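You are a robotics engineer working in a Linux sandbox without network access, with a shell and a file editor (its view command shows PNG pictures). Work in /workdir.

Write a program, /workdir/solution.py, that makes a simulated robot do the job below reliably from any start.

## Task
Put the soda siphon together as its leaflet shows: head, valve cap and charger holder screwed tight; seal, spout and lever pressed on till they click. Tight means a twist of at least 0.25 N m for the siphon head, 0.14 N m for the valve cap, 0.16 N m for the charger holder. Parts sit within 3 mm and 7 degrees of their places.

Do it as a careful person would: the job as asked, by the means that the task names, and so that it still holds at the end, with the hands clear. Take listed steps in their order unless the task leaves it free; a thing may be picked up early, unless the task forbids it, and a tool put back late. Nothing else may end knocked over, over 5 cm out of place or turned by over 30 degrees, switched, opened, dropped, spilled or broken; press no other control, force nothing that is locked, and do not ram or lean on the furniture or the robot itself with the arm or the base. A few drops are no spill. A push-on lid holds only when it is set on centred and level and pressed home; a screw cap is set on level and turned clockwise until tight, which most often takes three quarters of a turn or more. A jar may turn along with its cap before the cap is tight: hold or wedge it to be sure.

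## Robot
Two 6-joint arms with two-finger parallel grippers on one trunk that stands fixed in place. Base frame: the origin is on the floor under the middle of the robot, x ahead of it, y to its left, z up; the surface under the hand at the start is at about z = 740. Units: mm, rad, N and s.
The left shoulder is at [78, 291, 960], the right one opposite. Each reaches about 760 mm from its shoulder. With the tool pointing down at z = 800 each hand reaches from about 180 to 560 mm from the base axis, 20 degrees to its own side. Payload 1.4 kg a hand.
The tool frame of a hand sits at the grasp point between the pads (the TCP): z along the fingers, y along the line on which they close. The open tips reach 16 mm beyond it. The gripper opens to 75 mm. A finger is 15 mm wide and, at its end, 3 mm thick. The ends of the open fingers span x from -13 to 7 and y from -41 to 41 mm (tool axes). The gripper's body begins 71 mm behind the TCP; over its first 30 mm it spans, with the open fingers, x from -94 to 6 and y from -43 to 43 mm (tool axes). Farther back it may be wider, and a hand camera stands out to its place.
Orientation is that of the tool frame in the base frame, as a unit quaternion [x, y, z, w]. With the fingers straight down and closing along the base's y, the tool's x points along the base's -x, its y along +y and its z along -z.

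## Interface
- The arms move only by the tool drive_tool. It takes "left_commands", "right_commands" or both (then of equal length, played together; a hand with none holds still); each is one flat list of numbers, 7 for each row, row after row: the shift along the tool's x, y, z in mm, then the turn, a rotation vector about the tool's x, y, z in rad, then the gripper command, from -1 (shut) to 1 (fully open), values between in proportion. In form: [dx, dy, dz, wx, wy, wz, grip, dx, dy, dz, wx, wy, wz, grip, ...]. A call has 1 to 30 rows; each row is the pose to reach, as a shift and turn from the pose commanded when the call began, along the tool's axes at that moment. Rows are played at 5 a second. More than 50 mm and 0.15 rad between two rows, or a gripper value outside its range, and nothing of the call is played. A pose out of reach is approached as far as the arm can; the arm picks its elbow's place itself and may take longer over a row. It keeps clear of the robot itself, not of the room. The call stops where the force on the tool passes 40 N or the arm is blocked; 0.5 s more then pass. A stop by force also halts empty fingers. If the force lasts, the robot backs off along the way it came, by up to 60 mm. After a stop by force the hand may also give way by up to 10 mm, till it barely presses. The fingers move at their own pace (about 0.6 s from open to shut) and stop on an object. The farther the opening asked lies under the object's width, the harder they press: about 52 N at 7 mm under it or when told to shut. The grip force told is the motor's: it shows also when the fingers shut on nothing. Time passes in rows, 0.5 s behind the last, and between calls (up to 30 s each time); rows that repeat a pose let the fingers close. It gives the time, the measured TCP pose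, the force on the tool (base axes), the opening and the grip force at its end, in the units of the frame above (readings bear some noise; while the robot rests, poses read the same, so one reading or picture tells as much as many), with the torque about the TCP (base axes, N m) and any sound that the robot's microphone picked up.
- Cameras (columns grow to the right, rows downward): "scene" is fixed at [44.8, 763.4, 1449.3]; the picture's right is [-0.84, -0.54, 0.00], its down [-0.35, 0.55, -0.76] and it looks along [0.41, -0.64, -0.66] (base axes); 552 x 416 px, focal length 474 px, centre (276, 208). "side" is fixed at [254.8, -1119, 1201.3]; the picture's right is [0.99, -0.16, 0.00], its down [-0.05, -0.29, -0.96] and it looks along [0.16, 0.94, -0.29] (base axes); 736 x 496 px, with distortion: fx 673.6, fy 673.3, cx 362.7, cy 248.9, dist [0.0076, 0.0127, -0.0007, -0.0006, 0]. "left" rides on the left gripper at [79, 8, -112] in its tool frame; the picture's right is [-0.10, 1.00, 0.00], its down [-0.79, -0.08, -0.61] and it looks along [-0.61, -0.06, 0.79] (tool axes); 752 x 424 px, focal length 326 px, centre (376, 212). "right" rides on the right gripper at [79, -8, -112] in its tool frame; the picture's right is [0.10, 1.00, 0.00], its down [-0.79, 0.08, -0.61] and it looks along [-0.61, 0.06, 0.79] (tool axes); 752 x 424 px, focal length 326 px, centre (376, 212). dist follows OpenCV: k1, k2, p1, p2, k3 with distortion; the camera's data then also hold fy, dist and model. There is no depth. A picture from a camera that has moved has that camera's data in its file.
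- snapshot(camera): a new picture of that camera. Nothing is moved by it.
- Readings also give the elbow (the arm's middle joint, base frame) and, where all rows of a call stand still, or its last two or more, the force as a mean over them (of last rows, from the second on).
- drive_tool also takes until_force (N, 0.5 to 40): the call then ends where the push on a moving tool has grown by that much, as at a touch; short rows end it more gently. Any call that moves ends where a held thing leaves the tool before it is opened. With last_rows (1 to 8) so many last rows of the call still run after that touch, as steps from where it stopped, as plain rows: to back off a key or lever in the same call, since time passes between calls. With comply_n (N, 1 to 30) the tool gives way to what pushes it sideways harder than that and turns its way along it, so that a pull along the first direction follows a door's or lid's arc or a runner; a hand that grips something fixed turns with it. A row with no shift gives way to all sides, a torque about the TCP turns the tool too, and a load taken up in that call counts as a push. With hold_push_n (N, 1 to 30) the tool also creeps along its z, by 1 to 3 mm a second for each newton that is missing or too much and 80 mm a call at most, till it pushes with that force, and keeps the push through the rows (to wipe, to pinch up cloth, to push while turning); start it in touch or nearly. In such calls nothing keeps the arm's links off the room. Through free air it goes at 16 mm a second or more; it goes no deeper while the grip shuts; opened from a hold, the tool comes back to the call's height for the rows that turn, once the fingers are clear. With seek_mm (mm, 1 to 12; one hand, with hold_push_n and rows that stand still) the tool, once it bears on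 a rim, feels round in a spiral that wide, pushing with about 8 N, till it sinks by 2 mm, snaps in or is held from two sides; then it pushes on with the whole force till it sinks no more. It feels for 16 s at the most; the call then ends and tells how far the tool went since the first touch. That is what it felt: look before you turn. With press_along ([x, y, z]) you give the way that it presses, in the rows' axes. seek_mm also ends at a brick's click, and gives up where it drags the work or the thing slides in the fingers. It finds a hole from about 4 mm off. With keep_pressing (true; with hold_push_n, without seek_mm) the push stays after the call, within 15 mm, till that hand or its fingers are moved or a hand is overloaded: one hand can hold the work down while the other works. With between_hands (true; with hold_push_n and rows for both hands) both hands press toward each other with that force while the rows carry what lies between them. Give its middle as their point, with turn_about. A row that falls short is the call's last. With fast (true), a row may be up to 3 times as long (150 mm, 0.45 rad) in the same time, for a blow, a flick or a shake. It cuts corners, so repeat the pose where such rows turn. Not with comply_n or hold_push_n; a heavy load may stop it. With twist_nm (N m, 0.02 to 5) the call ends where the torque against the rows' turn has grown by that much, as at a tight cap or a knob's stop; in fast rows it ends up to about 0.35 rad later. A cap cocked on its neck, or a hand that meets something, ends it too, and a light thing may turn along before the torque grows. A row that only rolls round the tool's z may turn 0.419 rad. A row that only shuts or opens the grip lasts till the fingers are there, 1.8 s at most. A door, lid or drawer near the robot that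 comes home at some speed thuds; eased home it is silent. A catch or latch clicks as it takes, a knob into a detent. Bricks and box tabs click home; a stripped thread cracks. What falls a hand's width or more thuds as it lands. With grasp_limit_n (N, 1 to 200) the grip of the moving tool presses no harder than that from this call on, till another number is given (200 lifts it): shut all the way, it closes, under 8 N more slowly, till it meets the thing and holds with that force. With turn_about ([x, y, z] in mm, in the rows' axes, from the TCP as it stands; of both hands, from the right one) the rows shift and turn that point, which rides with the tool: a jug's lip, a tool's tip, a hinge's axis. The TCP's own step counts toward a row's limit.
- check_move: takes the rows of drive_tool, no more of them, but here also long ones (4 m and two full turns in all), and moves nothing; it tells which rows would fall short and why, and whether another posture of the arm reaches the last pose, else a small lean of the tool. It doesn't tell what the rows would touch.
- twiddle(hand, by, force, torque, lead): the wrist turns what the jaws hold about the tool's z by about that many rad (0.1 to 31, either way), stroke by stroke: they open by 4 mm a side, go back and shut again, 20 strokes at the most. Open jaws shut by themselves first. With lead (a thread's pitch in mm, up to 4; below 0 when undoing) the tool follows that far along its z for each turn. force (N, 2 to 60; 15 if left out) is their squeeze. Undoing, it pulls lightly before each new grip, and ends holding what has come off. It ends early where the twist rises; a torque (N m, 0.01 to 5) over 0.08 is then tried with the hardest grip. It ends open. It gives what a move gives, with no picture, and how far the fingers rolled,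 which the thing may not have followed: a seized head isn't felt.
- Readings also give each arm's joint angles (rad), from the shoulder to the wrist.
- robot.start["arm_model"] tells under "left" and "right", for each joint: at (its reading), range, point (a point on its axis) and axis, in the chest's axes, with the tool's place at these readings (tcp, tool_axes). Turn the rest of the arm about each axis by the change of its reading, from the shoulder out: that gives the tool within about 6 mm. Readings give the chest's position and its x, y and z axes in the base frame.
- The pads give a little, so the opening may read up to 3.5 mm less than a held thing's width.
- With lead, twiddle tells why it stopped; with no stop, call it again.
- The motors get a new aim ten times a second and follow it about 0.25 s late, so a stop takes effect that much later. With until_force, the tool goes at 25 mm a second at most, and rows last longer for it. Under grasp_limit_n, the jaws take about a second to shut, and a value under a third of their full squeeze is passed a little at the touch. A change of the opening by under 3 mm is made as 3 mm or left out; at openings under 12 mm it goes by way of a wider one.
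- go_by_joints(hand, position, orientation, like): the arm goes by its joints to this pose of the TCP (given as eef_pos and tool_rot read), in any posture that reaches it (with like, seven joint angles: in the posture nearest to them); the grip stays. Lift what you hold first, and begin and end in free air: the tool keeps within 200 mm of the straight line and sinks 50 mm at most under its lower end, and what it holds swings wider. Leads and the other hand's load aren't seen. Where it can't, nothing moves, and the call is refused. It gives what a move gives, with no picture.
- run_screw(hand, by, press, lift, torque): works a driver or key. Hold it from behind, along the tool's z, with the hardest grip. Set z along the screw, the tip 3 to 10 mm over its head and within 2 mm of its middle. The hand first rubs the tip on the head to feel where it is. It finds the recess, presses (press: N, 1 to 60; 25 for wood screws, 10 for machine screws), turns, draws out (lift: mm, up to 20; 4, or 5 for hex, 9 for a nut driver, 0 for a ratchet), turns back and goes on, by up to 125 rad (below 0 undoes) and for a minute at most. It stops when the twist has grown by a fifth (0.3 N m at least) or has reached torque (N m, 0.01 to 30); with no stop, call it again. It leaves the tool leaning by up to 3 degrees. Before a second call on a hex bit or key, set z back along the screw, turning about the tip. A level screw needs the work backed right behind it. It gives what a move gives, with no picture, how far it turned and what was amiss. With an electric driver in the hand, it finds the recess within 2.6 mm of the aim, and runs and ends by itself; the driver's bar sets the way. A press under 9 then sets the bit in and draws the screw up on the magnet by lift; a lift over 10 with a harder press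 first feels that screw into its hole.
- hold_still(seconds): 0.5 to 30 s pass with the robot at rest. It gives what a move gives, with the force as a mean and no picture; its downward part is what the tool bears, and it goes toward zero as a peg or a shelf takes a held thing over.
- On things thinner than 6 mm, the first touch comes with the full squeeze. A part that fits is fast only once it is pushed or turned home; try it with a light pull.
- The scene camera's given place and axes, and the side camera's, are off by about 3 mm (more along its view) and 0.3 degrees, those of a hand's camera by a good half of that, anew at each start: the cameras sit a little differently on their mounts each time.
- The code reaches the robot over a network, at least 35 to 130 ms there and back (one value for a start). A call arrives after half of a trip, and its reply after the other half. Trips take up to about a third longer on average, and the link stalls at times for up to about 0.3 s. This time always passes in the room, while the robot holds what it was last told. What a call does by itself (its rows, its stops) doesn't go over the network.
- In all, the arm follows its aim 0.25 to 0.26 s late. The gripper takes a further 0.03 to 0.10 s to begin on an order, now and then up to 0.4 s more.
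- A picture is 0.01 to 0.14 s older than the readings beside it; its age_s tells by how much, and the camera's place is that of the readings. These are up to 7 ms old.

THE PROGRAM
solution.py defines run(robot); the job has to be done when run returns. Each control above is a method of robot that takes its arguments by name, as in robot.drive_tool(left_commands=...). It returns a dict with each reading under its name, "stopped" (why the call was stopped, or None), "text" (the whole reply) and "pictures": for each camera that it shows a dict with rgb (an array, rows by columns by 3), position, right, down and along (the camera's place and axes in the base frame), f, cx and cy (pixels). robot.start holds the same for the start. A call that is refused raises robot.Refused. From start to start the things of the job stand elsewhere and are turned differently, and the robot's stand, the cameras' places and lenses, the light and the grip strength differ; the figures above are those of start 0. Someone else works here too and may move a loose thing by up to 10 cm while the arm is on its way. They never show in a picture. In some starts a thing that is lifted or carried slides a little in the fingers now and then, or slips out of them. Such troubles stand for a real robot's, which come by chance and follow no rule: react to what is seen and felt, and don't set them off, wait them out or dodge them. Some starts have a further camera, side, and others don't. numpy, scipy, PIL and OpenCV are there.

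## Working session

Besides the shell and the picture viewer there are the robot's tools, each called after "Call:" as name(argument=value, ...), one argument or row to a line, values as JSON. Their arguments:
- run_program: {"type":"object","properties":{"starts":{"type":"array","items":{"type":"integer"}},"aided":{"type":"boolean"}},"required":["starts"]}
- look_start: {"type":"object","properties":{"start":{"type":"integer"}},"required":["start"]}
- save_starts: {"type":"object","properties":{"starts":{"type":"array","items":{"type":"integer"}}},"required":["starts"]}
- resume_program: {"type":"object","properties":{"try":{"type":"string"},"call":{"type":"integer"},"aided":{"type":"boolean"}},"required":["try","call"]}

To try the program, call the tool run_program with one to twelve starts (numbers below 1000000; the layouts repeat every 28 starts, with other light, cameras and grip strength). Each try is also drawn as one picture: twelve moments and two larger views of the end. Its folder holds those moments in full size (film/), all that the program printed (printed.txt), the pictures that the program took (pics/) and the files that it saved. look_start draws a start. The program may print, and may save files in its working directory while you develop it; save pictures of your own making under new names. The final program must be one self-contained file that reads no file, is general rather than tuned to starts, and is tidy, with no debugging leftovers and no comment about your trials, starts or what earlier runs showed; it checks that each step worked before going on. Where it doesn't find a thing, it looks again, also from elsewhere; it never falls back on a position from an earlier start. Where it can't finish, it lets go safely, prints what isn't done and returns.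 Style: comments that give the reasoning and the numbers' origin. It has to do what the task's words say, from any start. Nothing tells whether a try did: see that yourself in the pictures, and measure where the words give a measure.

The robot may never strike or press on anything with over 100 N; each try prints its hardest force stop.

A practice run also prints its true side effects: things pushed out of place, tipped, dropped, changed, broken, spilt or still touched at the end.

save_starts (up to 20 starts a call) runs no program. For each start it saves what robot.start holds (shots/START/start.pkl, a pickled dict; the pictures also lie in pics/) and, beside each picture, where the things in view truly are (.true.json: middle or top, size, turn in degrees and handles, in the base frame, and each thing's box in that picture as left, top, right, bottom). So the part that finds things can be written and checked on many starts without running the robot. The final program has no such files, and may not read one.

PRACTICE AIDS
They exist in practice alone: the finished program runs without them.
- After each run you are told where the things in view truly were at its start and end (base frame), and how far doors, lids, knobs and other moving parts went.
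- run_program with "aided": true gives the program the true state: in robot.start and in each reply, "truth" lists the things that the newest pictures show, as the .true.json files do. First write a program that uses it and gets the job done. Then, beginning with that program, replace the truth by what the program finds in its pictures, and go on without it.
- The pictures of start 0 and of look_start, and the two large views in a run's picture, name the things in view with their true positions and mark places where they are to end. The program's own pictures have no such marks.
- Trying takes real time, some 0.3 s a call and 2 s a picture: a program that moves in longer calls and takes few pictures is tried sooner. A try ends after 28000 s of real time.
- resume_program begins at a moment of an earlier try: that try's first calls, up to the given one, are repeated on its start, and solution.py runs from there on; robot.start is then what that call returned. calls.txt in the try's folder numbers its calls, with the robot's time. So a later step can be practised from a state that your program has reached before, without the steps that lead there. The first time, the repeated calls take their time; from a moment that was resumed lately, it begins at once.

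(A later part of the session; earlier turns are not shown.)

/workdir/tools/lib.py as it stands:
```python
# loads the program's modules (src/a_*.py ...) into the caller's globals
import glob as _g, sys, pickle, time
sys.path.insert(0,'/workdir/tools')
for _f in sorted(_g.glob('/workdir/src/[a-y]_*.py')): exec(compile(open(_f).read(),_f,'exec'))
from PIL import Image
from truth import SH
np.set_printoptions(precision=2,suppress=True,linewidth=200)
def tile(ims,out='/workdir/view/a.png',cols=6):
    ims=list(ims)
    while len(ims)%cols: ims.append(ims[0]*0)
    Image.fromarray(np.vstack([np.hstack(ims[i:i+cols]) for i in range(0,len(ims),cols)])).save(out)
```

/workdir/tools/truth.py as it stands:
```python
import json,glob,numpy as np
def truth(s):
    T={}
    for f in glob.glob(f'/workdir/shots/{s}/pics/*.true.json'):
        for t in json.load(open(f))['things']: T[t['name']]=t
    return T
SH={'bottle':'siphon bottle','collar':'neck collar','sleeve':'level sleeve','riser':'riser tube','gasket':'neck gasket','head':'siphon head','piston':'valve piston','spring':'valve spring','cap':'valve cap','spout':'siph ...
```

```bash
cd /workdir; cat src/i_skills.py
```

```text
# ---------------------------------------------------------------------------
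# Looking, picking up and setting down
# ---------------------------------------------------------------------------

def aimed(hand, x, y, z, yaw, lean):
    """A tool pose of the left hand, or its mirror image for the right one."""
    return shift(x, SIDE[hand] * y, z) @ turn("z", SIDE[hand] * yaw) @ turn("y", -lean) @ DOWN


# These five views of each hand cover the table in reach, and their turns show the wrist's errors.
SURVEY = [(290, 190, 1010, 0, -2), (380, 220, 1030, 0, 14), (470, 220, 1050, 0, 30), (400, 90, 1000, 80, 0),
          (430, 330, 1000, -80, 0)]
PARKED = (300, 430, 1030, 30, 14)
SQUEEZE = {"bottle": 200, "gasket": 10, "seal": 4, "spring": 10}  # N; rubber and the spring would give


class Hands(Planner):
    def __init__(self, robot):
        super().__init__(robot)
        self.album = []  # pictures of the whole table
        self.held = dict.fromkeys(SIDE)  # the Hold that each hand grips

    def load(self, hand):
        return next((name for name in self.things() if self.parent[name] == hand), None)

    def look(self, hands, *wanted):
        """Takes pictures and learns from all in them. Tells which things were seen in place and which missed."""
        pictures, seen = [self.snap(hand) for hand in hands], {}
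        for name in wanted:
            if name not in SPINS and self.parent[name] == "head":
                self.find_swing(name, pictures)
        for picture in pictures:
            for name, there in self.see(picture, wanted).items():
                seen[name] = there or seen.get(name, False)
        return seen

    def miss(self, name):
        self.strayed.add(name)
        return Trouble(f"the {name} isn't where it was")

    def park(self, hand):
        goal = aimed(hand, *PARKED)
        if np.linalg.norm(gap(self.pose(hand), goal)[:3]) > 30:
            self.travel(hand, goal)

    def survey(self):
        """Seeks the strayed things all over the table. Every survey after the first takes its views from a little elsewhere."""
        album, aside = [], np.array([40, 60, 15, 25, 5]) * bool(self.album)
        for hand in SIDE:
            self.park(hand)
        for hand in [hand for hand in SIDE if not self.held[hand]]:
            self.grip[hand] = OPEN
            for view in SURVEY:
                goal = aimed(hand, *(view + aside * self.chance.uniform(-1, 1, 5)))
                q = self.posture(hand, goal)
                if leeway(q) > 0 and Room(self, hand).clearance(goal, q, OPEN, True) > 20:
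                    self.travel(hand, goal)
                    album.append(self.snap(hand))
                    self.see_fingers(album[-1])
                    self.see(album[-1], [])
            self.park(hand)
        self.find(album)
        for picture in album:
            picture.bodies = [(SHAPES[name], self.pose(name)) for name in self.placed()]
            picture.bodies += [body for hand, (T, _, opening) in picture.state.items() for body in gripper(hand, T, opening)]
        self.album = self.album or album

    def close_views(self, hand, spot, radius):
        """Goes on to each of two views of a spot that lie at a wide angle."""
        across = None
        self.park(OTHER[hand])
        self.grip[hand] = OPEN
        for _ in range(2):
            if (view := self.viewpoint(hand, spot, radius, across)) is not None:
                self.travel(hand, view)
                yield
                across = spot - self.pose(hand + " eye")[:3, 3]

    def free_hand(self, spot):
        hand = "left" if spot[1] > 0 else "right"
        return OTHER[hand] if self.held[hand] else hand

    def inspect(self, name):
        """Seeks a thing in close pictures of where it was thought to be."""
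        self.strayed.add(name)
        spot, pictures = apply(self.pose(name), SHAPES[name].middle), []
        hand, stack = self.free_hand(spot), name in self.parent.values()
        for _ in self.close_views(hand, spot + 40 * stack * UP, SHAPES[name].radius):
            pictures.append(self.snap(hand))
            self.see(pictures[-1], [])
        if pictures:
            (self.find_siphon if stack else self.find)(pictures)

    def seek(self, name):
        """Looks for a thing where it last was, then all over the table."""
        self.inspect(name)
        if name in self.strayed and name not in self.parent.values():
            self.survey()
            if name not in self.strayed:
                self.inspect(name)
        if name in self.strayed:
            raise Trouble(f"the {name} is nowhere to be seen")

    def begin(self):
        """Finds all things on the table."""
        for hand in SIDE:
            x, y, z = self.read[hand][:3, 3]
            if z < 985:
                self.slide(hand, pose((min(x, 400), y, 990), self.read[hand]))
        self.survey()
        if "leaflet" not in self.parent:
            self.find_leaflet(self.album)
        if missing := sorted(self.strayed - {"block"}):
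            raise Trouble(f"the {missing[0]} is nowhere to be seen")
        self.floor = TABLE

    def close_in(self, name, hand, T, opening, stops):
        """Brings a hand to the pose T on a thing, looking anew when it is so many mm from there."""
        anchors = {name} | ({"head"} if self.parent[name] == "head" else set())
        for back in stops:
            self.slide(hand, self.pose(name) @ T @ shift(z=-back))
            self.unsettle(name, 1 + back / 12)
            seen = self.look([hand], *anchors)
            if not any(seen.get(anchor) for anchor in anchors):
                raise self.miss(self.root(name))
            self.grip[hand] = opening
        goal = self.pose(name) @ T
        self.slide(hand, goal, 8)
        self.settle(hand, goal, within=0.7)

    def squeeze(self, name, hand, width, force):
        self.fingers(hand, 0, grasp_limit_n=force)
        if not self.grips(hand, width):
            raise self.miss(self.root(name))

    def grips(self, hand, width):
        """Whether the fingers have stopped on something so wide. The pads give by up to 3.5 mm."""
        return max(width - 5, 0.6) < self.opening[hand] < width + 3

    def pick(self, name, grasp):
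        hand, lift = grasp.hand, 25
        if self.parent[name]:
            lift = max(SEATS[name].entry + HOVER - self.height(name), 5)
        self.park(OTHER[hand])
        self.grip[hand] = OPEN
        self.travel(hand, self.pose(name) @ grasp.T @ shift(z=-BACK))
        self.close_in(name, hand, grasp.T, grasp.opening, (BACK, 18))
        self.squeeze(name, hand, grasp.hold.width, SQUEEZE.get(name, 30))
        # The pads centre the part between them and set its sides along them.
        pads = pose(apply(self.pose(name), grasp.hold.frame[:3, 3]), self.pose(hand))
        off = apply(inv(self.pose(hand)), pads[:3, 3])[1]
        self.hang(name, hand, pose(-off * pads[:3, 1]) @ self.pose(name), pads, (1, 0, 1, 1, 1, 1),
                  sigmas((0.5, 0.2, 0.5), (0.5, 1.5, 0.5)))
        self.held[hand] = grasp.hold
        goal = shift(z=lift) @ self.pose(hand)
        self.slide(hand, goal, 8)
        self.settle(hand, goal, within=6)  # a load makes the wrist sag
        self.look([hand], name)

    def aim(self, kind, name, T):
        """The pose, spun as suits the arm, in which to leave a held part at a station; None if there is none."""
        hand, grasp = self.parent[name], inv(self.local[name])
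        family = Family(self.held[hand], 0, spins(10 if name in SPINS else 360) @ grasp)
        _, best = kind(self, {hand: Room(self, hand, OTHER[hand])}, name, T, [family], 0.2).best(hand, 0)
        return None if best is None else T @ best @ inv(grasp)

    def let_go(self, name, parent, T, spread, play):
        hand = self.parent[name]
        self.fingers(hand, self.held[hand].width + 2 * play)
        self.add(name, parent, inv(self.pose(parent)) @ T, spread)
        self.held[hand] = None

    def set_down(self, name, T=None):
        """Puts a held thing on the table: at a pose if that can be done, else wherever it can."""
        anywhere = (resting(name, tilt, *spot, degrees)
                    for spot in itertools.islice(self.free_spots(name, SHAPES[name].radius), 6)
                    for tilt in RESTS[name] for degrees in range(0, 360, 30))
        aims = (self.aim(OnTable, name, T) for T in itertools.chain([] if T is None else [T], anywhere))
        hand, T = self.parent[name], next((T for T in aims if T is not None), None)
        if T is None:
            raise Trouble(f"the {name} can't be set down")
        self.park(OTHER[hand])
        self.travel(hand, shift(z=25) @ T @ inv(self.local[name]))
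        self.unsettle(name)
        self.look([hand], name)
        goal = shift(z=4) @ T @ inv(self.local[name])
        self.slide(hand, goal, 8)
        self.step(hand, (0, 0, TABLE - 1 - apply(self.pose(name), SHAPES[name].skin)[:, 2].min()), 1.5)
        T = pose(gap(T, self.pose(name))[:3] * (1, 1, 0)) @ T
        self.let_go(name, None, T, resting_spread(name, T, 4, 4), PLAY)
        self.withdraw(hand, BACK)
        self.loosen(hand, sigmas(2, 0.3))
        if not self.look([hand], name).get(name):
            self.seek(name)

    def move_bottle(self):
        """Stands the bottle where both arms can work on it, and it is in the way of as little as may be."""
        if self.parent["bottle"]:
            return self.set_down("bottle")
        rooms, kinds = self.rooms(), families("bottle")
        here = OnTable(self, rooms, "bottle", self.pose("bottle"), kinds)
        for spot in itertools.islice(self.free_spots("bottle", 45), 4):
            if np.linalg.norm(spot - here.T[:2, 3]) < 25:
                return
            there = OnTable(self, rooms, "bottle", shift(*spot, TABLE), kinds)
            if grasp := transfer(here, there):
                self.pick("bottle", grasp)
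                return self.set_down("bottle", there.T)

    def fetch(self, name):
        """Takes a part in hand so that it can be fitted, by way of the table if need be."""
        for _ in range(3):
            grasp, stop = self.plan(name)
            if grasp is None:
                raise Trouble(f"there is no way to take the {name}")
            self.pick(name, grasp)
            if stop is None:
                return
            self.set_down(name, stop.T)
        raise Trouble(f"the {name} doesn't come to lie as it should")


# ---------------------------------------------------------------------------
# Fitting the parts
# ---------------------------------------------------------------------------

class Fitter(Hands):
    def __init__(self, robot):
        super().__init__(robot)
        self.seated, self.done = set(), []  # parts that are on their seats, and those that need nothing more

    def tool_for(self, name, height, aside=(0, 0, 0), spun=None):
        """The tool's pose that has the held part above its seat."""
        seat = self.seat(name)
        if name in SPINS:
            seat = seat @ turn("z", heading((inv(seat) @ (self.pose(name) if spun is None else spun))[:3, 0]))
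        return pose(aside) @ seat @ shift(z=height) @ inv(self.local[name])

    def watch(self, hand, spot):
        """Brings the other hand's camera to see a spot from the side."""
        other = OTHER[hand]
        view = self.viewpoint(other, spot, 12, spot - self.pose(hand + " eye")[:3, 3])
        if view is not None:
            self.grip[other] = OPEN
            self.travel(other, view)

    def carry(self, name):
        """Takes a held part to just above its entry, with the other hand watching."""
        hand, entry, T = self.parent[name], SEATS[name].entry, self.aim(OnSeat, name, self.seat(name))
        if T is None:
            self.set_down(name)
            raise Trouble(f"the {name} can't be fitted as it was held")
        self.park(OTHER[hand])
        self.travel(hand, self.tool_for(name, entry + HOVER + 3, spun=T))
        self.watch(hand, apply(T, (0, 0, entry + 3)))

    def sight(self, name, doubt):
        """Looks with both cameras at a held part and its seat, which may both have moved a little."""
        hand, base = self.parent[name], SEATS[name].parent
        for share in (doubt, 4):
            self.unsettle(name, share)
            self.unsettle(base, share / 2)
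            seen = self.look([hand, OTHER[hand]], name, base)
            if seen.get(name, True) and seen.get(base, True):
                return
        if not seen.get(base, True):
            raise self.miss("bottle")
        raise Trouble(f"the {name} has turned in the fingers")

    def lower(self, name, goal, aside):
        """Lowers a held part towards a height above its seat; tells whether it got there.

        The arm is a spring of 1 to 3 N/mm, so a part that is caught shows as a lag behind the command. Short steps
        keep that lag, and the push, small.
        """
        hand, lag = self.parent[name], -1.0  # friction alone takes up a millimetre when the arm turns back
        while (now := self.height(name)) > goal + 0.7:
            way = gap(self.pose(name), self.seat(name))[:3] + aside
            down = min(2.5 if now > SEATS[name].entry - 16 or lag > 1 else 8, max(now - goal, 1.5))
            self.step(hand, (*np.clip(0.4 * way[:2], -0.5, 0.5), -down), max(down / 3, 1.3))
            lag = max(lag + down - (now - self.height(name)), 0)
            if lag > 2.8:
                return False
        return True

    def insert(self, name):
        """Pecks at a seat till the part goes in as far as the fingers allow.

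        The closest fits have 0.4 mm of play, and both the pictures and each move are off by about as much. So a
        part that is caught is lifted a little and tried again close by, in a widening pattern.
        """
        hand, level = self.parent[name], SEATS[name].entry
        self.sight(name, 1.5)
        self.slide(hand, self.tool_for(name, level + HOVER), 6)
        for peck in range(20):
            aside = 0.25 * math.sqrt(peck) * turn("z", 137.5 * peck)[:3, 0]
            if peck % 5 == 0:
                self.slide(hand, self.tool_for(name, level + 4), 4)
                self.sight(name, 0.5 if peck else 0.2)
            self.slide(hand, self.tool_for(name, level + 3, aside), 4)
            self.settle(hand, self.tool_for(name, level + 2, aside), self.local[name][:3, 3])
            goal = release_height(name, inv(self.local[name]), self.held[hand].width) + 1
            if self.lower(name, goal, aside):
                # A light part may have been pushed up between the pads instead.
                self.sight(name, 1)
                if self.height(name) < goal + 2.5:
                    return
            level = min(self.height(name) + 0.5, SEATS[name].entry)
        raise Trouble(f"the {name} doesn't go in")

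    def release(self, name):
        """Lets a part go in its seat, and checks that it stays there."""
        hand, seat = self.parent[name], SEATS[name]
        T = self.tool_for(name, seat.loose * (name in THREADS or name in CLICKS)) @ self.local[name]
        # A spout or lever droops by 6 degrees on its pin, and may swing on it.
        spread = sigmas((0.7, 0.7, 2), (1.5, 1.5, 3) if name in SPINS else (2, 5, 0))
        self.let_go(name, seat.parent, T, np.diag(spread ** 2), 3)
        self.withdraw(hand, 35)
        self.check(name, [hand, OTHER[hand]], seat.loose, 5 if name in SPINS else 12)

    def check(self, name, hands, height, tilt):
        """Makes sure that a part sits at a height above its seat, unless it is hidden in there."""
        def looks():
            yield hands
            self.loosen(name, sigmas((1.5, 1.5, 5), 5))
            yield hands
            spot = apply(self.seat(name), (0, 0, SEATS[name].entry))
            hand = self.free_hand(spot)
            for _ in self.close_views(hand, spot, 15):
                yield [hand]

        for cameras in looks():
            seen = self.look(cameras, name, SEATS[name].parent).get(name)
            off = inv(self.seat(name) @ shift(z=height)) @ self.pose(name)
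            if seen is not False and np.abs(off[:3, 3]).max() < 2.7 and angle(off[:3, 2], UP) < tilt:
                return self.seated.add(name)
        self.seated.discard(name)
        if not seen:
            self.strayed.add(name)
        raise Trouble(f"the {name} doesn't sit as it should")
```

```bash
cd /workdir; cat src/j_fasten.py src/k_job.py src/z_debug.py tools/full.py
```

```text
# ---------------------------------------------------------------------------
# Screwing and pressing
# ---------------------------------------------------------------------------

# Where each screwed part is gripped, and the twist (N m) that the task asks for.
THREADS = {"head": (Hold(shift(z=53), 22.4), 0.25), "cap": (Hold(shift(z=11), 32), 0.14),
           "holder": (Hold(shift(z=62), 29.6), 0.16)}
# Where each part that clicks is pressed. Spout and lever are gripped, since they lock at whatever bearing they have
# when they click. The seal ends flush with its ring, so the fingertips, 10 mm apart, just bear on it.
CLICKS = {"spout": Hold(shift(z=13), 15.4, False), "seal": Hold(shift(z=9.7), 10), "lever": Hold(shift(z=39), 15.8, False)}


def from_above(middle, degrees, lean, depth):
    """Tool poses that lean about the pads' line, with the fingertips so deep beyond a point."""
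    return pose(middle) @ np.array([turn("z", a) for a in degrees]) @ turn("y", -lean) @ DOWN @ shift(-1, 0, depth - 16)


class Fastener(Fitter):
    def downward(self, hand, force):
        """A push from the fingertips that ends well within the bottle's foot, and so can't tip it."""
        way = self.pose("bottle")[:3, 3] - apply(self.pose(hand), (0, 0, 12))
        return force * unit(way * (0.7, 0.7, 1))

    def stroke(self, name, degrees=None):
        """The cost, hand, first tool pose on the seat, and sweep of the best stroke that turns a screwed part.

        With degrees, it is the whole siphon that is to turn so far, with this part for a handle.
        """
        hold, options = THREADS[name][0], []
        middle = apply(self.seat(name) @ shift(z=self.height(name) if name in self.seated else 0), hold.frame[:3, 3])
        axis = self.pose("bottle")[:3, 3] if degrees else middle
        sweeps = np.arange(0, min(degrees or 150, 150) + 10, 10)
        turns = pose(axis) @ np.array([turn("z", -a) for a in sweeps]) @ pose(-axis)
        for hand, room in self.rooms(name).items():
            for lean in (10, 15, 20, 25, 35):
                firsts = from_above(middle, range(0, 360, 10), lean, 8)
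                poses = turns[:, None] @ firsts
                postures = self.posture(hand, np.array([poses, shift(z=-10) @ poses, poses @ shift(z=-20)]))
                free = leeway(postures).min(axis=0) > 0.08
                clear = [within and room.clearance(T, q, hold.width + 2 * PLAY) > 3
                         for T, q, within in zip(firsts, postures[0, 0], free[0])]
                free &= [np.roll(clear, 0 if degrees else k) for k in range(len(sweeps))]
                sweep = 10 * free.cumprod(axis=0).sum(axis=0) - 10
                if sweep.max() >= min(40, sweeps[-1]):
                    first = np.flatnonzero(sweep == sweep.max())
                    options.append(((sweeps[-1] - sweep.max()) / 30 + lean / 15, hand,
                                    inv(self.seat(name)) @ firsts[first[len(first) // 2]], sweep.max()))
        return min(options, key=lambda option: option[0], default=(np.inf, None, None, 0))

    def reach(self, name, hand, T, opening):
        """Takes a hand to 20 mm short of a pose on the siphon."""
        if hand is None:
            raise Trouble(f"no hand can get at the {name}")
        self.park(OTHER[hand])
        self.grip[hand] = opening
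        self.travel(hand, self.seat(name) @ T @ shift(z=-20))

    def turn_siphon(self, degrees):
        """Turns the siphon clockwise on the table by its topmost screwed part, which can't come loose that way."""
        name = [name for name in THREADS if name in self.done][-1]
        width = THREADS[name][0].width
        while degrees > 7:
            _, hand, T, sweep = self.stroke(name, degrees)
            self.reach(name, hand, T, width + 2 * PLAY)
            self.close_in(name, hand, inv(self.pose(name)) @ self.seat(name) @ T, width + 2 * PLAY, (20,))
            self.squeeze(name, hand, width, 200)
            before = self.pose("head")
            turned = self.spin(hand, self.pose("bottle")[:3, 3], min(sweep, degrees))
            self.local["bottle"] = self.local["bottle"] @ turn("z", -turned)
            self.fingers(hand, width + 2 * PLAY)
            self.withdraw(hand, 25)
            self.loosen("bottle", sigmas((3, 3, 0), (0, 0, 5)))
            seen = self.look([hand], name, "head")
            if not (seen.get(name) or seen.get("head")):
                raise self.miss("bottle")
            degrees -= max((-heading((inv(before) @ self.pose("head"))[:3, 0]) + 20) % 360 - 20, 5)

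    def screw(self, name):
        """Screws a part down, stroke by stroke. All three threads take three turns."""
        (hold, torque), seat = THREADS[name], SEATS[name]
        _, hand, T, sweep = self.stroke(name)
        self.reach(name, hand, T, hold.width + 2 * PLAY)
        first, total = (self.seat(name) @ T)[:3, :3], 0
        while total < 1500:
            middle = apply(self.pose(name), hold.frame[:3, 3])
            grasp = inv(self.pose(name)) @ pose(middle, first) @ shift(-1, 0, 8 - 16)
            self.close_in(name, hand, grasp, hold.width + 2 * PLAY, (0,) if total else (20, 0))
            self.squeeze(name, hand, hold.width, 200)
            # Pressed on the table, the bottle stands a twist of 0.025 N m for each newton.
            self.bear(hand, self.downward(hand, 12))
            middle = apply(self.pose(name), hold.frame[:3, 3])
            turned, tight = self.spin(hand, middle, sweep, twist_nm=0.15), False
            if self.last["stopped"]:
                more, tight = self.tighten(hand, middle, torque)
                turned += more
            self.bear(hand, np.zeros(3))
            self.fingers(hand, hold.width + 2 * PLAY)
            sunk = min(seat.loose * turned / 1080, self.height(name))
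            self.local[name] = self.local[name] @ shift(z=-sunk) @ turn("z", -turned)
            self.loosen(name, sigmas((0, 0, 0.3), (0, 0, 5)))
            self.unsettle(name, 3 if tight else 2)
            if tight:
                self.withdraw(hand, 25)
                return self.check(name, [hand], 0, 4)
            self.look([hand], name, "head")
            self.spin(hand, middle, -turned)
            total += max(turned, 30)
        self.seated.discard(name)
        raise Trouble(f"the thread of the {name} doesn't take")

    def tighten(self, hand, middle, torque):
        """Twists in small steps up to twice the torque. Tells how far that went and whether the torque was reached.

        The joints' friction puts up to 0.15 N m into the reading, and the bottle turns along before it can do harm.
        """
        self.bear(hand, self.downward(hand, 7 + 55 * torque))
        turned, most = 0, 0
        for _ in range(8):
            turned += self.spin(hand, middle, 2)
            most = max(most, self.last[hand + "_ft_torque"][2])
            if most > 2 * torque + 0.1:
                break
        turned += self.spin(hand, middle, -2)
        return turned, most > torque + 0.15

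    def pressing(self, name):
        """The cost, hand and tool pose on the seat that suit pressing a part home."""
        hold, options = CLICKS[name], []
        middle = apply(self.seat(name), hold.frame[:3, 3])
        bearings = np.arange(0, 360, 15 if hold.round else 180) + heading(self.seat(name)[:3, 0])
        poses = np.concatenate([from_above(middle, bearings, lean, 0) for lean in range(-15, 36, 5)])
        poses = poses @ (shift(x=-0.3) if hold.round else shift(z=7))
        line = unit((self.pose("bottle")[:3, 3] - middle) * (0.7, 0.7, 1))
        for hand, room in self.rooms(name).items():
            postures = self.posture(hand, np.array([poses, shift(z=-15) @ poses, poses @ shift(z=-25)]))
            # The wrist is soft, so it had best lie on the line of the push.
            wrists = poses[:, :3] @ np.r_[-WRIST_TO_TCP, 1] - middle
            costs = strain(postures, 0.1).max(axis=0) + np.linalg.norm(np.cross(wrists, line), axis=1) / 25
            opening = hold.width + (0 if hold.round else 2 * PLAY)
            cost, index = cheapest(costs + self.whim(len(costs)), lambda k: crowding(
                room.clearance(shift(z=4) @ poses[k], postures[0, k], opening)), 20)
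            if index is not None:
                options.append((cost, hand, inv(self.seat(name)) @ poses[index]))
        return min(options, key=lambda option: option[0], default=(np.inf, None, None))

    def press(self, name):
        hold, (_, hand, T) = CLICKS[name], self.pressing(name)
        opening = hold.width + (0 if hold.round else 2 * PLAY)
        self.reach(name, hand, T, opening)
        self.watch(hand, apply(self.pose(name), hold.frame[:3, 3]))
        self.unsettle(name, 2)
        self.look([hand, OTHER[hand]], name, "head")
        if hold.round:
            above = shift(z=self.height(name) + 3)
            self.close_in(name, hand, inv(self.pose(name)) @ self.seat(name) @ above @ T, opening, (4,))
            self.step(hand, -3 * UP, 1)
        else:
            self.close_in(name, hand, T, opening, (8,))
            self.squeeze(name, hand, hold.width, 200)
            self.straighten(name, hand)
        clicked = self.push(hand)
        self.fingers(hand, opening)
        self.withdraw(hand, 25)
        if clicked:
            self.local[name] = self.local[name] @ shift(z=-self.height(name))
        self.loosen(name, sigmas((0.2, 0.2, 1.5), 2))
        self.unsettle(name, 2)
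        if not clicked:
            self.check(name, [hand, OTHER[hand]], SEATS[name].loose, 12)
            raise Trouble(f"the {name} doesn't click")
        self.look([hand, OTHER[hand]], name, "head")

    def straighten(self, name, hand):
        """Sets a gripped part upright on its pin and turns it to its bearing."""
        for _ in range(5):
            self.loosen(name, sigmas(0.2, 2))
            self.unsettle(name, 0.5)
            seen = self.look([hand, OTHER[hand]], name, "head").get(name)
            off = gap(self.pose(name), self.seat(name)) * (0, 0, 0, 1, 1, 1)
            if seen and np.abs(off / sigmas(1, (3, 3, 1.5))).max() < 1:
                return
            straight = nudge(self.pose(name), off)
            self.slide(hand, straight @ inv(self.pose(name)) @ self.pose(hand), 4)
            self.local[name] = inv(self.pose("head")) @ straight
        raise Trouble(f"the {name} doesn't come to point the right way")

    def push(self, hand):
        """Pushes ever harder till something clicks, staying under the robot's force stop at 40 N."""
        start, way, clicked = apply(self.pose(hand), (0, 0, 16)), self.downward(hand, 1), False
        for force in range(6, 60, 3):
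            reply = self.bear(hand, force * way)
            clicked = any(sound in reply.get("heard", "") for sound in ("snap", "click"))
            slid = np.linalg.norm((apply(self.pose(hand), (0, 0, 16)) - start)[:2]) > 12
            if clicked or slid or reply["stopped"] or np.linalg.norm(reply[hand + "_ft_force"]) > 37:
                break
        self.bear(hand, np.zeros(3))
        return clicked


# ---------------------------------------------------------------------------
# The job
# ---------------------------------------------------------------------------

TRIES = 7  # for each step


class Job(Fastener):
    def effort(self, name):
        """The cost of what is still to do with a part, as the siphon now stands."""
        cost = self.stroke(name)[0] if name in THREADS else self.pressing(name)[0] if name in CLICKS else 0
        if name in self.seated:
            return cost
        rooms, kinds = self.rooms(name), families(name)
        here, seat = OnTable(self, rooms, name, self.pose(name), kinds), OnSeat(self, rooms, name, self.seat(name), kinds)
        # A grasp that can't be had where the part lies can be had after setting it down elsewhere.
        costs = np.minimum(here.rough, np.minimum.reduceat(here.bias(), here.starts[:-1]) + 4)
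        costs += seat.rough + [family.cost for family in kinds]

        def further(index):
            row, kind = divmod(index, len(kinds))
            return seat.best(list(rooms)[row], kind)[0] - seat.rough[row, kind]

        # What can't be fastened as it stands may yet be after another turn.
        return cheapest(costs.ravel(), further, 8)[0] + min(cost, 12)

    def orient(self, name):
        """Turns the siphon so that a seat off its axis lies well for the hands."""
        if not SEATS[name].T[:2, 3].any():
            return
        start, turns = self.local["bottle"], np.arange(0, 360, 30)

        def further(index):
            self.local["bottle"] = start @ turn("z", -turns[index])
            return self.effort(name)

        _, index = cheapest((turns > 0) * 2 + turns / 180, further, len(turns))
        self.local["bottle"] = start
        if index:
            self.turn_siphon(turns[index])

    def mount(self, name):
        if name not in self.seated:
            if self.parent[name] not in SIDE:
                self.orient(name)
                self.fetch(name)
            self.carry(name)
            self.insert(name)
            self.release(name)
        if name in THREADS or name in CLICKS:
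            if self.effort(name) > 8:
                self.orient(name)
            (self.screw if name in THREADS else self.press)(name)
        self.done.append(name)

    def recover(self):
        """Ends any push, takes the hands out of the work, and finds again what has strayed."""
        for hand in SIDE:
            name = self.load(hand)
            if self.force[hand].any():
                self.bear(hand, np.zeros(3))
            if name:
                self.fingers(hand, 0)
                if not self.grips(hand, self.held[hand].width):
                    T = resting(name, RESTS[name][0], *self.pose(name)[:2, 3], 0)
                    self.add(name, None, T, resting_spread(name, T, 5, 5))
                    self.strayed.add(name)
                    self.held[hand] = name = None
            if name in SEATS and np.linalg.norm(gap(self.pose(name), self.seat(name))[:2]) < 15:
                self.slide(hand, shift(z=max(SEATS[name].entry + HOVER - self.height(name), 0)) @ self.pose(hand), 6)
            elif not name and Room(self, hand).clearance_at(self.q[hand]) < 15:
                self.fingers(hand, self.opening[hand] + PLAY)
                self.withdraw(hand, BACK)
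        if self.setbacks % 3 == 0 and "bottle" in self.parent.values():
            self.strayed.add("bottle")
        for name in self.things():
            if name in self.strayed:
                self.seek(name)

    def attempt(self, step, *args):
        """Does a step, starting over from where things stand after each setback."""
        for self.setbacks in range(TRIES):
            try:
                if self.setbacks:
                    self.recover()
                return step(*args)
            except (Trouble, self.robot.Refused) as trouble:
                print(f"Setback: {trouble}.")
        raise Trouble("too many setbacks")

    def finish(self):
        """Leaves both hands empty and clear of everything."""
        for hand in SIDE:
            if name := self.load(hand):
                self.set_down(name)
        for hand in SIDE:
            self.grip[hand] = OPEN
            self.park(hand)

    def work(self):
        self.attempt(self.begin)
        self.attempt(self.move_bottle)
        for name in SEATS:
            self.attempt(self.mount, name)


def run(robot):
    job = Job(robot)
    try:
        job.work()
    except Trouble:
        print("Not done:", ", ".join(name for name in SEATS if name not in job.done))
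        job.strayed.clear()
        job.attempt(job.recover)
    else:
        print("The siphon is put together.")
    job.attempt(job.finish)


# ======================= development harness (not part of the final program) =======================
import pickle, time, base64, zlib, traceback
from PIL import Image
np.set_printoptions(precision=2, suppress=True, linewidth=220)
TRUE = {'bottle':'siphon bottle','collar':'neck collar','sleeve':'level sleeve','riser':'riser tube','gasket':'neck gasket','head':'siphon head','piston':'valve piston','spring':'valve spring','cap':'valve cap','spout':'siphon spout','seal':'inlet seal','charger':'gas charger','holder':'charger holder','lever':'siphon lever'}
LOG = open('log.txt', 'w', buffering=1) if 'OFFLINE' not in globals() else None
CALLS = LOG and open('calls.pkl', 'wb')
def log(*a):
    if LOG: print(*a, file=LOG)

class Spy:
    def __init__(s, robot, n=0): s.r, s.n, s.start, s.Refused, s.truth = robot, n, robot.start, robot.Refused, {}
    def __getattr__(s, k):
        f = getattr(s.r, k)
        def call(**kw):
            s.n += 1; r = f(**kw)
            for t in r.get('truth') or []: s.truth[t['name']] = t
            if k != 'snapshot' and 'time_s' in r:
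                h = kw.get('hand') or ('left' if 'left_commands' in kw else 'right'); c = kw.get(h + '_commands', [])
                pickle.dump((s.n, k, kw, {a: b for a, b in r.items() if a not in ('pictures', 'truth')}), CALLS); CALLS.flush()
                extra = [l for l in r['text'].split('\n') if l and not l.startswith(('left_', 'right_', 'time_s', 'chest', 'left joints allow', 'right joints allow'))]
                log(f"  #{s.n} {r['time_s']:.1f} {k[:5]} {h[0]} n{len(c)//7}", np.array(c[-7:]), {a: b for a, b in kw.items() if 'commands' not in a} or '', '->', r[h + '_eef_pos'], 'F', r[h + '_ft_force'], 'M', r[h + '_ft_torque'], 'w', r[h + '_gripper_width'], r[h + '_gripper_force'], extra or '')
            return r
        return call

_see = Sight.see
def see(self, picture, names, others=True):
    before = {n: (self.pose(n), self.spread(n, self.recall(picture))) for n in self.things()}; T0 = picture.T
    seen = _see(self, picture, names, others)
    if LOG and others:
        n = self.robot.n; self.recall(picture); im = cv2.resize(picture.rgb, None, fx=2, fy=2, interpolation=cv2.INTER_CUBIC)
        for name in self.things():
            o = Outline(picture, SHAPES[name], self.pose(name), self.bodies(name))
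            for u in o.uv * 2 + 0.5: cv2.circle(im, (int(u[0] * 16), int(u[1] * 16)), 8, {True: (0, 255, 0), False: (255, 0, 255), None: (0, 200, 255)}[seen.get(name)], -1, cv2.LINE_AA, 4)
        Image.fromarray(picture.rgb).save(f'r{n:04d}.png'); Image.fromarray(im[::-1, ::-1]).save(f'o{n:04d}.jpg', quality=85)
        held = [m for m in self.things() if self.parent[m] in SIDE]
        log(f'  #{n} look {picture.hand[0]}', 'seen', ' '.join(m.upper() if m in names else m[:3] for m in seen if seen[m]), '| MISSED' * (not all(seen.values())), *[m.upper() if m in names else m[:3] for m in seen if not seen[m]],
            *[f'| {m} rel {offs(self, m)} sd {np.sqrt(np.diag(self.spread(m, SEATS[m].parent))) * (1, 1, 1, 57, 57, 57)}' for m in held if m in SEATS])
        pickle.dump((picture.hand, picture.T, {m: self.pose(m) for m in self.things()}, {h: (self.pose(h), self.opening[h]) for h in SIDE}, seen, T0, before, np.median(self.whites[picture.hand], axis=0)), open(f'o{n:04d}.pkl', 'wb'))
    return seen
Sight.see = see

def offs(self, m):
    D = inv(pose(self.seat(m)[:3, 3])) @ self.pose(m)
    return np.r_[D[:3, 3], np.degrees(D[:2, 2])]

def tr(self, *names):
    return {n: (t['centre'], t['foot_top_z'], t['tilt'], t['yaw']) for n in names if (t := self.robot.truth.get(TRUE[n]))}

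def checkpoint(self, tag):
    d = {k: v for k, v in self.__dict__.items() if k not in ('robot', 'last', 'album', 'latest', 'chance')}
    d['held'] = {h: g and g.__dict__ for h, g in self.held.items()}
    d['album'] = [(p.hand, p.state, np.packbits(p.pale[::2, ::2]), [(n, T) for s, T in p.bodies for n in SHAPES if SHAPES[n] is s]) for p in self.album]
    pickle.dump((self.robot.n, d), open(f'cp_{tag}.pkl', 'wb')); log('CHECKPOINT', tag, self.robot.n)

def start(robot, cls):
    if 'RESUME' in globals():
        n, d = pickle.loads(zlib.decompress(base64.b64decode(RESUME))); self = cls(Spy(robot, n)); self.__dict__.update(d); self.take(robot.start)
        self.held = {h: g and Hold(**g) for h, g in self.held.items()}
        album, self.album = self.album, []
        for hand, state, pale, bodies in album:
            p = Picture(dict(rgb=np.zeros((424, 752, 3), np.uint8), f=326.2, cx=376, cy=212), pose()); p.hand, p.state = hand, state
            p.pale = np.unpackbits(pale).reshape(212, 376).repeat(2, 0).repeat(2, 1) > 0; self.album.append(p)
            p.bodies = [(SHAPES[n], T) for n, T in bodies] + [b for h, (T, _, o) in state.items() for b in gripper(h, T, o)]
        return self
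    return cls(Spy(robot))

def brief(f):
    def run(robot):
        try: f(robot)
        except Exception as e:
            log(traceback.format_exc()); print('EXC', repr(e), [f'{x.name}:{x.lineno}' for x in traceback.extract_tb(e.__traceback__)][-4:])
    return run

_lower = Fitter.lower
def lower(self, name, goal, aside):
    o = offs(self, name); ok = _lower(self, name, goal, aside); log('PECK', name, ok, 'aim', np.array(aside)[:2], 'from', o, 'to', offs(self, name)); return ok
Fitter.lower = lower

def traced(cls, name, tag=False):
    f = getattr(cls, name)
    def g(self, *a, **k):
        if tag and LOG: checkpoint(self, f'{self.robot.n}_{name}_{a[0] if a else ""}')
        log('>>', name, *[x for x in a if isinstance(x, (str, int, float, np.integer))]); t = time.time()
        try: r = f(self, *a, **k)
        except Trouble as e: log('!!', name, e); raise
        if name in ('tighten', 'push'): log('<<', name, r)
        if name in ('release', 'screw', 'press'): log('<<', name, a[0], offs(self, a[0]).round(1), 'yaw', round(heading((inv(self.seat(a[0])) @ self.pose(a[0]))[:3, 0]), 1), tr(self, a[0], 'head'))
        return r
    setattr(cls, name, g)
for _n in 'survey inspect seek pick set_down carry check turn_siphon tighten straighten push orient recover release'.split(): traced(Job, _n)
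for _n in 'mount insert screw press move_bottle'.split(): traced(Job, _n, True)
_run = run
@brief
def run(robot):
    global Job
    J = Job; job = start(robot, J); Job = lambda robot: job
    try: _run(robot)
    finally: Job = J; print('time', job.last['time_s'], 'calls', job.robot.n)
```

```bash
cd /workdir; grep -E '^(>>|<<|!!|PECK)|heard' runs/039_start2802/log.txt | cut -c1-260 | head -90; ls runs | tail -5; cat tools/fake.py; cat tools/bel.py; cat tools/t_plan.py
```

```text
>> survey
>> move_bottle
>> pick bottle
>> set_down bottle
>> mount collar
>> orient collar
>> pick collar
>> carry collar
>> insert collar
PECK collar True aim [0. 0.] from [ 0.42 -0.03 28.59  0.06 -0.08] to [-0.29  0.15  0.17  0.03 -0.  ]
>> release collar
>> check collar 0.0 5
<< release collar [ 0.5  0.7 -0.   0.5 -0.1] yaw 20.3 {'collar': ([343.0, 61.0, 902.0], [898.0, 907.0], 0, -161.0), 'head': ([673.0, -82.0, 771.0], [740.0, 802.0], 0, 172.0)}
>> mount sleeve
>> orient sleeve
>> pick sleeve
>> carry sleeve
>> insert sleeve
PECK sleeve True aim [0. 0.] from [ 0.47 -0.06 58.16 -0.07 -0.23] to [-0.29 -0.21 13.16  0.07 -0.46]
>> release sleeve
>> check sleeve 0.0 5
<< release sleeve [ 0.4 -0.5 -0.1  0.1  0.1] yaw -87.6 {'sleeve': ([343.0, 60.0, 898.0], [869.0, 928.0], 0, -8.0), 'head': ([673.0, -82.0, 771.0], [740.0, 802.0], 0, 172.0)}
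>> mount riser
>> orient riser
>> pick riser
>> set_down riser
>> pick riser
>> carry riser
>> insert riser
PECK riser False aim [0. 0.] from [ -0.53  -0.28 172.95   0.06  -0.28] to [ 0.93 -0.17 35.15 -0.   -0.05]
PECK riser True aim [-0.18  0.17] from [ 0.3   0.55 37.61 -0.15  0.11] to [-0.44  0.53  8.13  0.08 -0.18]
>> release riser
>> check riser 0.0 5
<< release riser [-0.3 -0.1  2.2 -0.1 -0.6] yaw 69.6 {'riser': ([342.0, 60.0, 846.0], [756.0, 935.0], 0, 82.0), 'head': ([673.0, -82.0, 771.0], [740.0, 802.0], 0, 172.0)}
>> mount gasket
>> orient gasket
>> pick gasket
>> carry gasket
>> insert gasket
PECK gasket True aim [0. 0.] from [ 0.34 -0.02  8.89  0.2   0.04] to [ 0.29 -0.46  1.04  0.06  0.11]
>> release gasket
>> check gasket 0.0 5
<< release gasket [ 0.3 -1.   0.8  0.2 -0.4] yaw -30.2 {'gasket': ([343.0, 61.0, 935.0], [932.0, 938.0], 1, 23.0), 'head': ([673.0, -82.0, 771.0], [740.0, 802.0], 0, 172.0)}
>> mount head
>> orient head
>> pick head
>> carry head
>> insert head
PECK head False aim [0. 0.] from [ 0.19  0.6  29.53 -0.01  0.24] to [ 3.34  0.79 26.34 -1.1  -0.26]
PECK head False aim [-0.18  0.17] from [-0.35  0.38 29.42  0.32 -0.11] to [ 1.19  1.03 16.97  0.28 -0.08]
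PECK head False aim [ 0.03 -0.35] from [ 0.07 -0.49 20.14  0.27  0.01] to [ 1.13 -0.21 13.99 -0.09  0.08]
PECK head False aim [0.26 0.34] from [-0.15  0.54 16.18 -0.01  0.24] to [ 2.32  1.07 13.29 -0.59  0.04]
PECK head True aim [-0.49 -0.09] from [-1.17  0.23 16.35  0.63  0.02] to [-0.95 -0.68  9.43  0.77  0.23]
PECK head False aim [ 0.47 -0.3 ] from [ 0.18 -0.43 15.16  1.11 -0.16] to [ 4.01 -0.29 10.68  0.01 -0.36]
PECK head True aim [-0.16  0.59] from [-0.37  0.9  13.6  -0.29  0.06] to [-0.25  1.34 10.48 -0.38 -0.26]
>> release head
>> check head 9 5
<< release head [ 0.6  1.  10.3 -0.5 -0.8] yaw 151.8 {'head': ([330.0, 53.0, 951.0], [920.0, 982.0], 0, 154.0)}
>> screw head
>> tighten left 0.25
<< tighten (14.471054633377383, False)
>> tighten left 0.25
<< tighten (12.625794403130415, True)
>> check head 0 4
!! check the head doesn't sit as it should
!! screw the head doesn't sit as it should
!! mount the head doesn't sit as it should
>> recover
>> mount head
>> orient head
>> pick head
>> carry head
>> insert head
PECK head True aim [0. 0.] from [-0.01 -0.61 29.44 -0.15  0.21] to [ 0.14 -0.92  9.42 -0.15  0.23]
>> release head
>> check head 9 5
!! check the head doesn't sit as it should
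!! release the head doesn't sit as it should
!! mount the head doesn't sit as it should
>> recover
>> seek head
>> inspect head
>> survey
!! seek the head is nowhere to be seen
!! recover the head is nowhere to be seen
>> recover
>> seek head
>> inspect head
>> survey
!! seek the head is nowhere to be seen
037_start2805
038_start2805
039_start2802
039_start2803
039_start2806
# a kinematic stand-in for planning tests: perfect arms, things where the truth says
exec(open('/workdir/tools/lib.py').read())
from truth import truth
def world(s,cls=None):
    class F(cls or Job):
        def is_table(self,spot,r): return True
    self=F.__new__(F); Sight.__init__(self); self.grip=dict.fromkeys(SIDE,OPEN); self.floor=TABLE; self.held=dict.fromkeys(SIDE); self.album=[]; self.setbacks=0; self.chance=np.random.default_rng(0); self.seated=set(); self.done=[]; self.strayed=set()
    for h in SIDE: T=aimed(h,*PARKED); self.note(h,T,joints(h,T))
    t=truth(s)
    for m in list(SH)+['block','leaflet']:
        tt=t.get(SH.get(m,{'block':'draining block'}.get(m,m)))
        if not tt: continue
        x,y=tt['centre'][:2]; a=tt['yaw']; tilt=RESTS[m][0]
        if m=='leaflet': self.add(m,None,shift(x,y,TABLE)@turn('z',a+90)@shift(x=-67),np.zeros((6,6))); continue
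        if m=='spout': tilt,a=-92,a+177
        if m=='lever': tilt=-90
        if m in('sleeve','charger') and tt['tilt']>45: tilt=RESTS[m][1]
        self.add(m,None,resting(m,tilt,x,y,a),np.zeros((6,6)))
    return self
def load(cp,cls=None):
    import glob
    run,tag=cp.split('/'); n,d=pickle.load(open(glob.glob(f'/workdir/runs/{run}*/cp_{tag}.pkl')[0],'rb'))
    self=world(0,cls); self.__dict__.update(d); self.album=[]; self.held={h:g and Hold(**g) for h,g in self.held.items()}; return self
def why(w,name):
    rooms,kinds=w.rooms(),families(name)
    here,seat=OnTable(w,rooms,name,w.pose(name),kinds),OnSeat(w,rooms,name,w.seat(name),kinds)
    print(name,len(kinds),'families')
    for r,h in enumerate(SIDE):
        for k,f in enumerate(kinds):
            if np.isfinite(here.rough[r,k]+seat.rough[r,k]): print(h,k,f.hold.frame[:3,3],'lean',round(angle(f.poses[0][:3,2],-UP)),'c',round(f.cost,1),'low',seat.low[seat.starts[k]].round(1),'rough',here.rough[r,k].round(1),seat.rough[r,k].round(1),'best',round(here.best(h,k)[0],1),round(seat.best(h,k)[0],1))
def replies(run):
    import glob
    f=open(glob.glob(f'/workdir/runs/{run}*/calls.pkl')[0],'rb'); out={}
    try:
        while True: n,k,kw,r=pickle.load(f); out[n]=r
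    except EOFError: return out
def picture(w,run,n):
    "the picture of call n, developed by the belief w"
    import glob
    d=glob.glob(f'/workdir/runs/{run}*')[0]; R=replies(run); w.take(R[max(k for k in R if k<n)]); hand=pickle.load(open(f'{d}/o{n:04d}.pkl','rb'))[0]
    return w.develop(hand,dict(rgb=np.array(Image.open(f'{d}/r{n:04d}.png').convert('RGB')),f=326.2,cx=376,cy=212))
def draw(w,pic,names=None,k=1):
    w.recall(pic); im=cv2.resize(pic.rgb,None,fx=k,fy=k,interpolation=cv2.INTER_CUBIC)
    for m in names or w.things():
        for u in Outline(pic,SHAPES[m],w.pose(m),w.bodies(m)).uv*k+(k-1)/2: cv2.circle(im,(int(u[0]*16),int(u[1]*16)),10,(255,0,255),-1,cv2.LINE_AA,4)
    return im[::-1,::-1]
def verbose(w):
    m0=w.match
    def match(p,name,slack=0.):
        f,H=m0(p,name,slack); print('  match',p.hand,name,slack,'n',len(f.outline),'shown %.2f edges %.2f col %.2f off2 %.1f'%(f.outline.shown,f.edges,f.colour,f.off@f.off),f.good,gap(w.pose(name),f.T)*(1,1,1,57,57,57)); return f,H
    w.match=match
# bel.py RUN/tag : belief against truth at the start
exec(open('/workdir/tools/fake.py').read())
w=load(sys.argv[1]); s=int(sys.argv[1].split('start')[1].split('/')[0]); t=truth(s%28)
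for m in w.things():
    tt=t.get(SH.get(m,{'block':'draining block'}.get(m,m))); c=apply(w.pose(m),SHAPES[m].middle)
    print(m,c.round(0),'tilt',round(angle(w.pose(m)[:3,2],UP)),tt and (c-tt['centre']).round(0),'<<<<' if tt and np.linalg.norm((c-tt['centre'])[:2])>20 else '')
print(w.strayed)
exec(open('/workdir/tools/fake.py').read())
ORDER=list(SEATS)
for s in map(int,sys.argv[1:]):
    w=world(s); t0=time.time(); out=[]
    r=w.rooms(); k=families('bottle'); here=OnTable(w,r,'bottle',w.pose('bottle'),k)
    for spot in itertools.islice(w.free_spots('bottle',45),4):
        g=transfer(here,OnTable(w,r,'bottle',shift(*spot,TABLE),k))
        if g: w.local['bottle']=shift(*spot,TABLE); break
    out.append(f'{spot} {g and round(g.cost,1)}')
    for m in ORDER:
        if m not in w.parent: out.append(m+' ?'); w.add(m,SEATS[m].parent,SEATS[m].T,np.zeros((6,6))); continue
        txt=m[:3]; t1=time.time()
        def ts(d): w.local['bottle']=w.local['bottle']@turn('z',-d); out.append(f'turn{d}')
        w.turn_siphon=ts; w.orient(m)
        for i in range(3):
            g,stop=w.plan(m); txt+=f' {g.hand[0]}{g.cost:.1f}/{angle(g.T[:3,2],-UP):.0f}' if g else ' NONE'
            if stop is None: break
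            w.local[m]=stop.T; txt+='>'
        w.add(m,SEATS[m].parent,SEATS[m].T@(turn('z',-90) if m=='head' else pose()),np.zeros((6,6))); w.seated.add(m)
        if m in THREADS or m in CLICKS: txt+=f' e{w.effort(m):.1f}'
        out.append(txt+(f' ({time.time()-t1:.0f}s)' if time.time()-t1>15 else '')); w.done.append(m)
    print(s,' | '.join(out),round(time.time()-t0),flush=True)
```

```bash
cd /workdir; cat tools/t_find.py; ls runs | tr '\n' ' '; grep -n look runs/039_start2806/log.txt | head -14 | cut -c1-200; cat tools/lib.py tools/truth.py | head -40
```

```text
exec(open('/workdir/tools/t_track.py').read().split("if __name__")[0])
for run in sys.argv[1:]:
    L=pickle.load(open(f'/workdir/runs/{run}/log.pkl','rb')); TP=pickle.load(open(f'/workdir/runs/{run}/poses.pkl','rb'))
    B=Sight(); pics=[]; t0=time.time()
    for tag,h,r in L:
        if tag!='survey': continue
        note(B,r); B.opening={k:r[k+'_gripper_width'] for k in SIDE}; pics.append(B.develop(h,r['pictures'][h])); B.see_fingers(pics[-1])
    tt={}
    for n in CUES:
        t=time.time(); B.find([n],pics); tt[n]=round(time.time()-t)
    # compare after a rigid alignment
    N=[n for n in B.things() if n in TP]; a=np.array([apply(B.pose(n),SHAPES[n].middle) for n in N]); b=np.array([apply(TP[n],SHAPES[n].middle) for n in N])
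    k=np.linalg.norm(a-b,axis=1)<25; k[[i for i,n in enumerate(N) if n=='leaflet']]=False
    u,_,vt=np.linalg.svd((b[k]-b[k].mean(0))[:,:2].T@(a[k]-a[k].mean(0))[:,:2]); G=np.eye(4); G[:2,:2]=u@vt; G[:2,3]=b[k].mean(0)[:2]-G[:2,:2]@a[k].mean(0)[:2]
    e=np.linalg.norm(apply(G,a)-b,axis=1); an=[angle((G@B.pose(n))[:3,2],TP[n][:3,2]) if n in ROUND else np.degrees(np.linalg.norm(gap(G@B.pose(n),TP[n])[3:])) for n in N]
    print(run,round(time.time()-t0),'s','MISSING',[n for n in TP if n not in N],'extra',[n for n in B.things() if n not in TP],'med',np.median(e).round(1),'bad',{n:(round(x,1),round(y)) for n,x,y in zip(N,e,an) if x>2 or (y>3 and n!='block')},{n:t for n,t in tt.items() if t>4})
003_start0 004_start0 005_start0 007_start13 008_start13 008_start19 009_start13 010_start2800 010_start2801 010_start2803 010_start2804 010_start2808 010_start2809 010_start2811 010_start2814 010_start2823 010_start2824 011_start2801 012_start2800 013_start2801 014_start2800 014_start2801 015_start2800 015_start2805 015_start2806 015_start2813 016_start2813 017_start2802 017_start2805 017_start2806 017_start2813 018_start2805 018_start2806 018_start2807 018_start2813 019_start2805 020_start2805 021_start2805 022_start2805 023_start2805 024_start2805 025_start2805 026_start2805 027_start2805 028_start2805 029_start2805 030_start2805 031_start2805 032_start2805 033_start2805 034_start2805 035_start2805 036_start2805 037_start2805 038_start2805 039_start2802 039_start2803 039_start2806 6:  #5 look l seen  
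8:  #7 look l seen  
10:  #9 look l seen  
12:  #11 look l seen  
15:  #14 look l seen  
19:  #18 look r seen  
21:  #20 look r seen  
23:  #22 look r seen  
25:  #24 look r seen  
28:  #27 look r seen  
36:  #32 look l seen BOTTLE 
38:  #34 look l seen BOTTLE 
43:  #39 look l seen BOTTLE 
48:  #43 look l seen hea blo hol BOTTLE | MISSED cap
# loads the program's modules (src/a_*.py ...) into the caller's globals
import glob as _g, sys, pickle, time
sys.path.insert(0,'/workdir/tools')
for _f in sorted(_g.glob('/workdir/src/[a-y]_*.py')): exec(compile(open(_f).read(),_f,'exec'))
from PIL import Image
from truth import SH
np.set_printoptions(precision=2,suppress=True,linewidth=200)
def tile(ims,out='/workdir/view/a.png',cols=6):
    ims=list(ims)
    while len(ims)%cols: ims.append(ims[0]*0)
    Image.fromarray(np.vstack([np.hstack(ims[i:i+cols]) for i in range(0,len(ims),cols)])).save(out)
import json,glob,numpy as np
def truth(s):
    T={}
    for f in glob.glob(f'/workdir/shots/{s}/pics/*.true.json'):
        for t in json.load(open(f))['things']: T[t['name']]=t
    return T
SH={'bottle':'siphon bottle','collar':'neck collar','sleeve':'level sleeve','riser':'riser tube','gasket':'neck gasket','head':'siphon head','piston':'valve piston','spring':'valve spring','cap':'valve cap','spout':'siphon spout','seal':'inlet seal','charger':'gas charger','holder':'charger holder','lever':'siphon lever'}
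```

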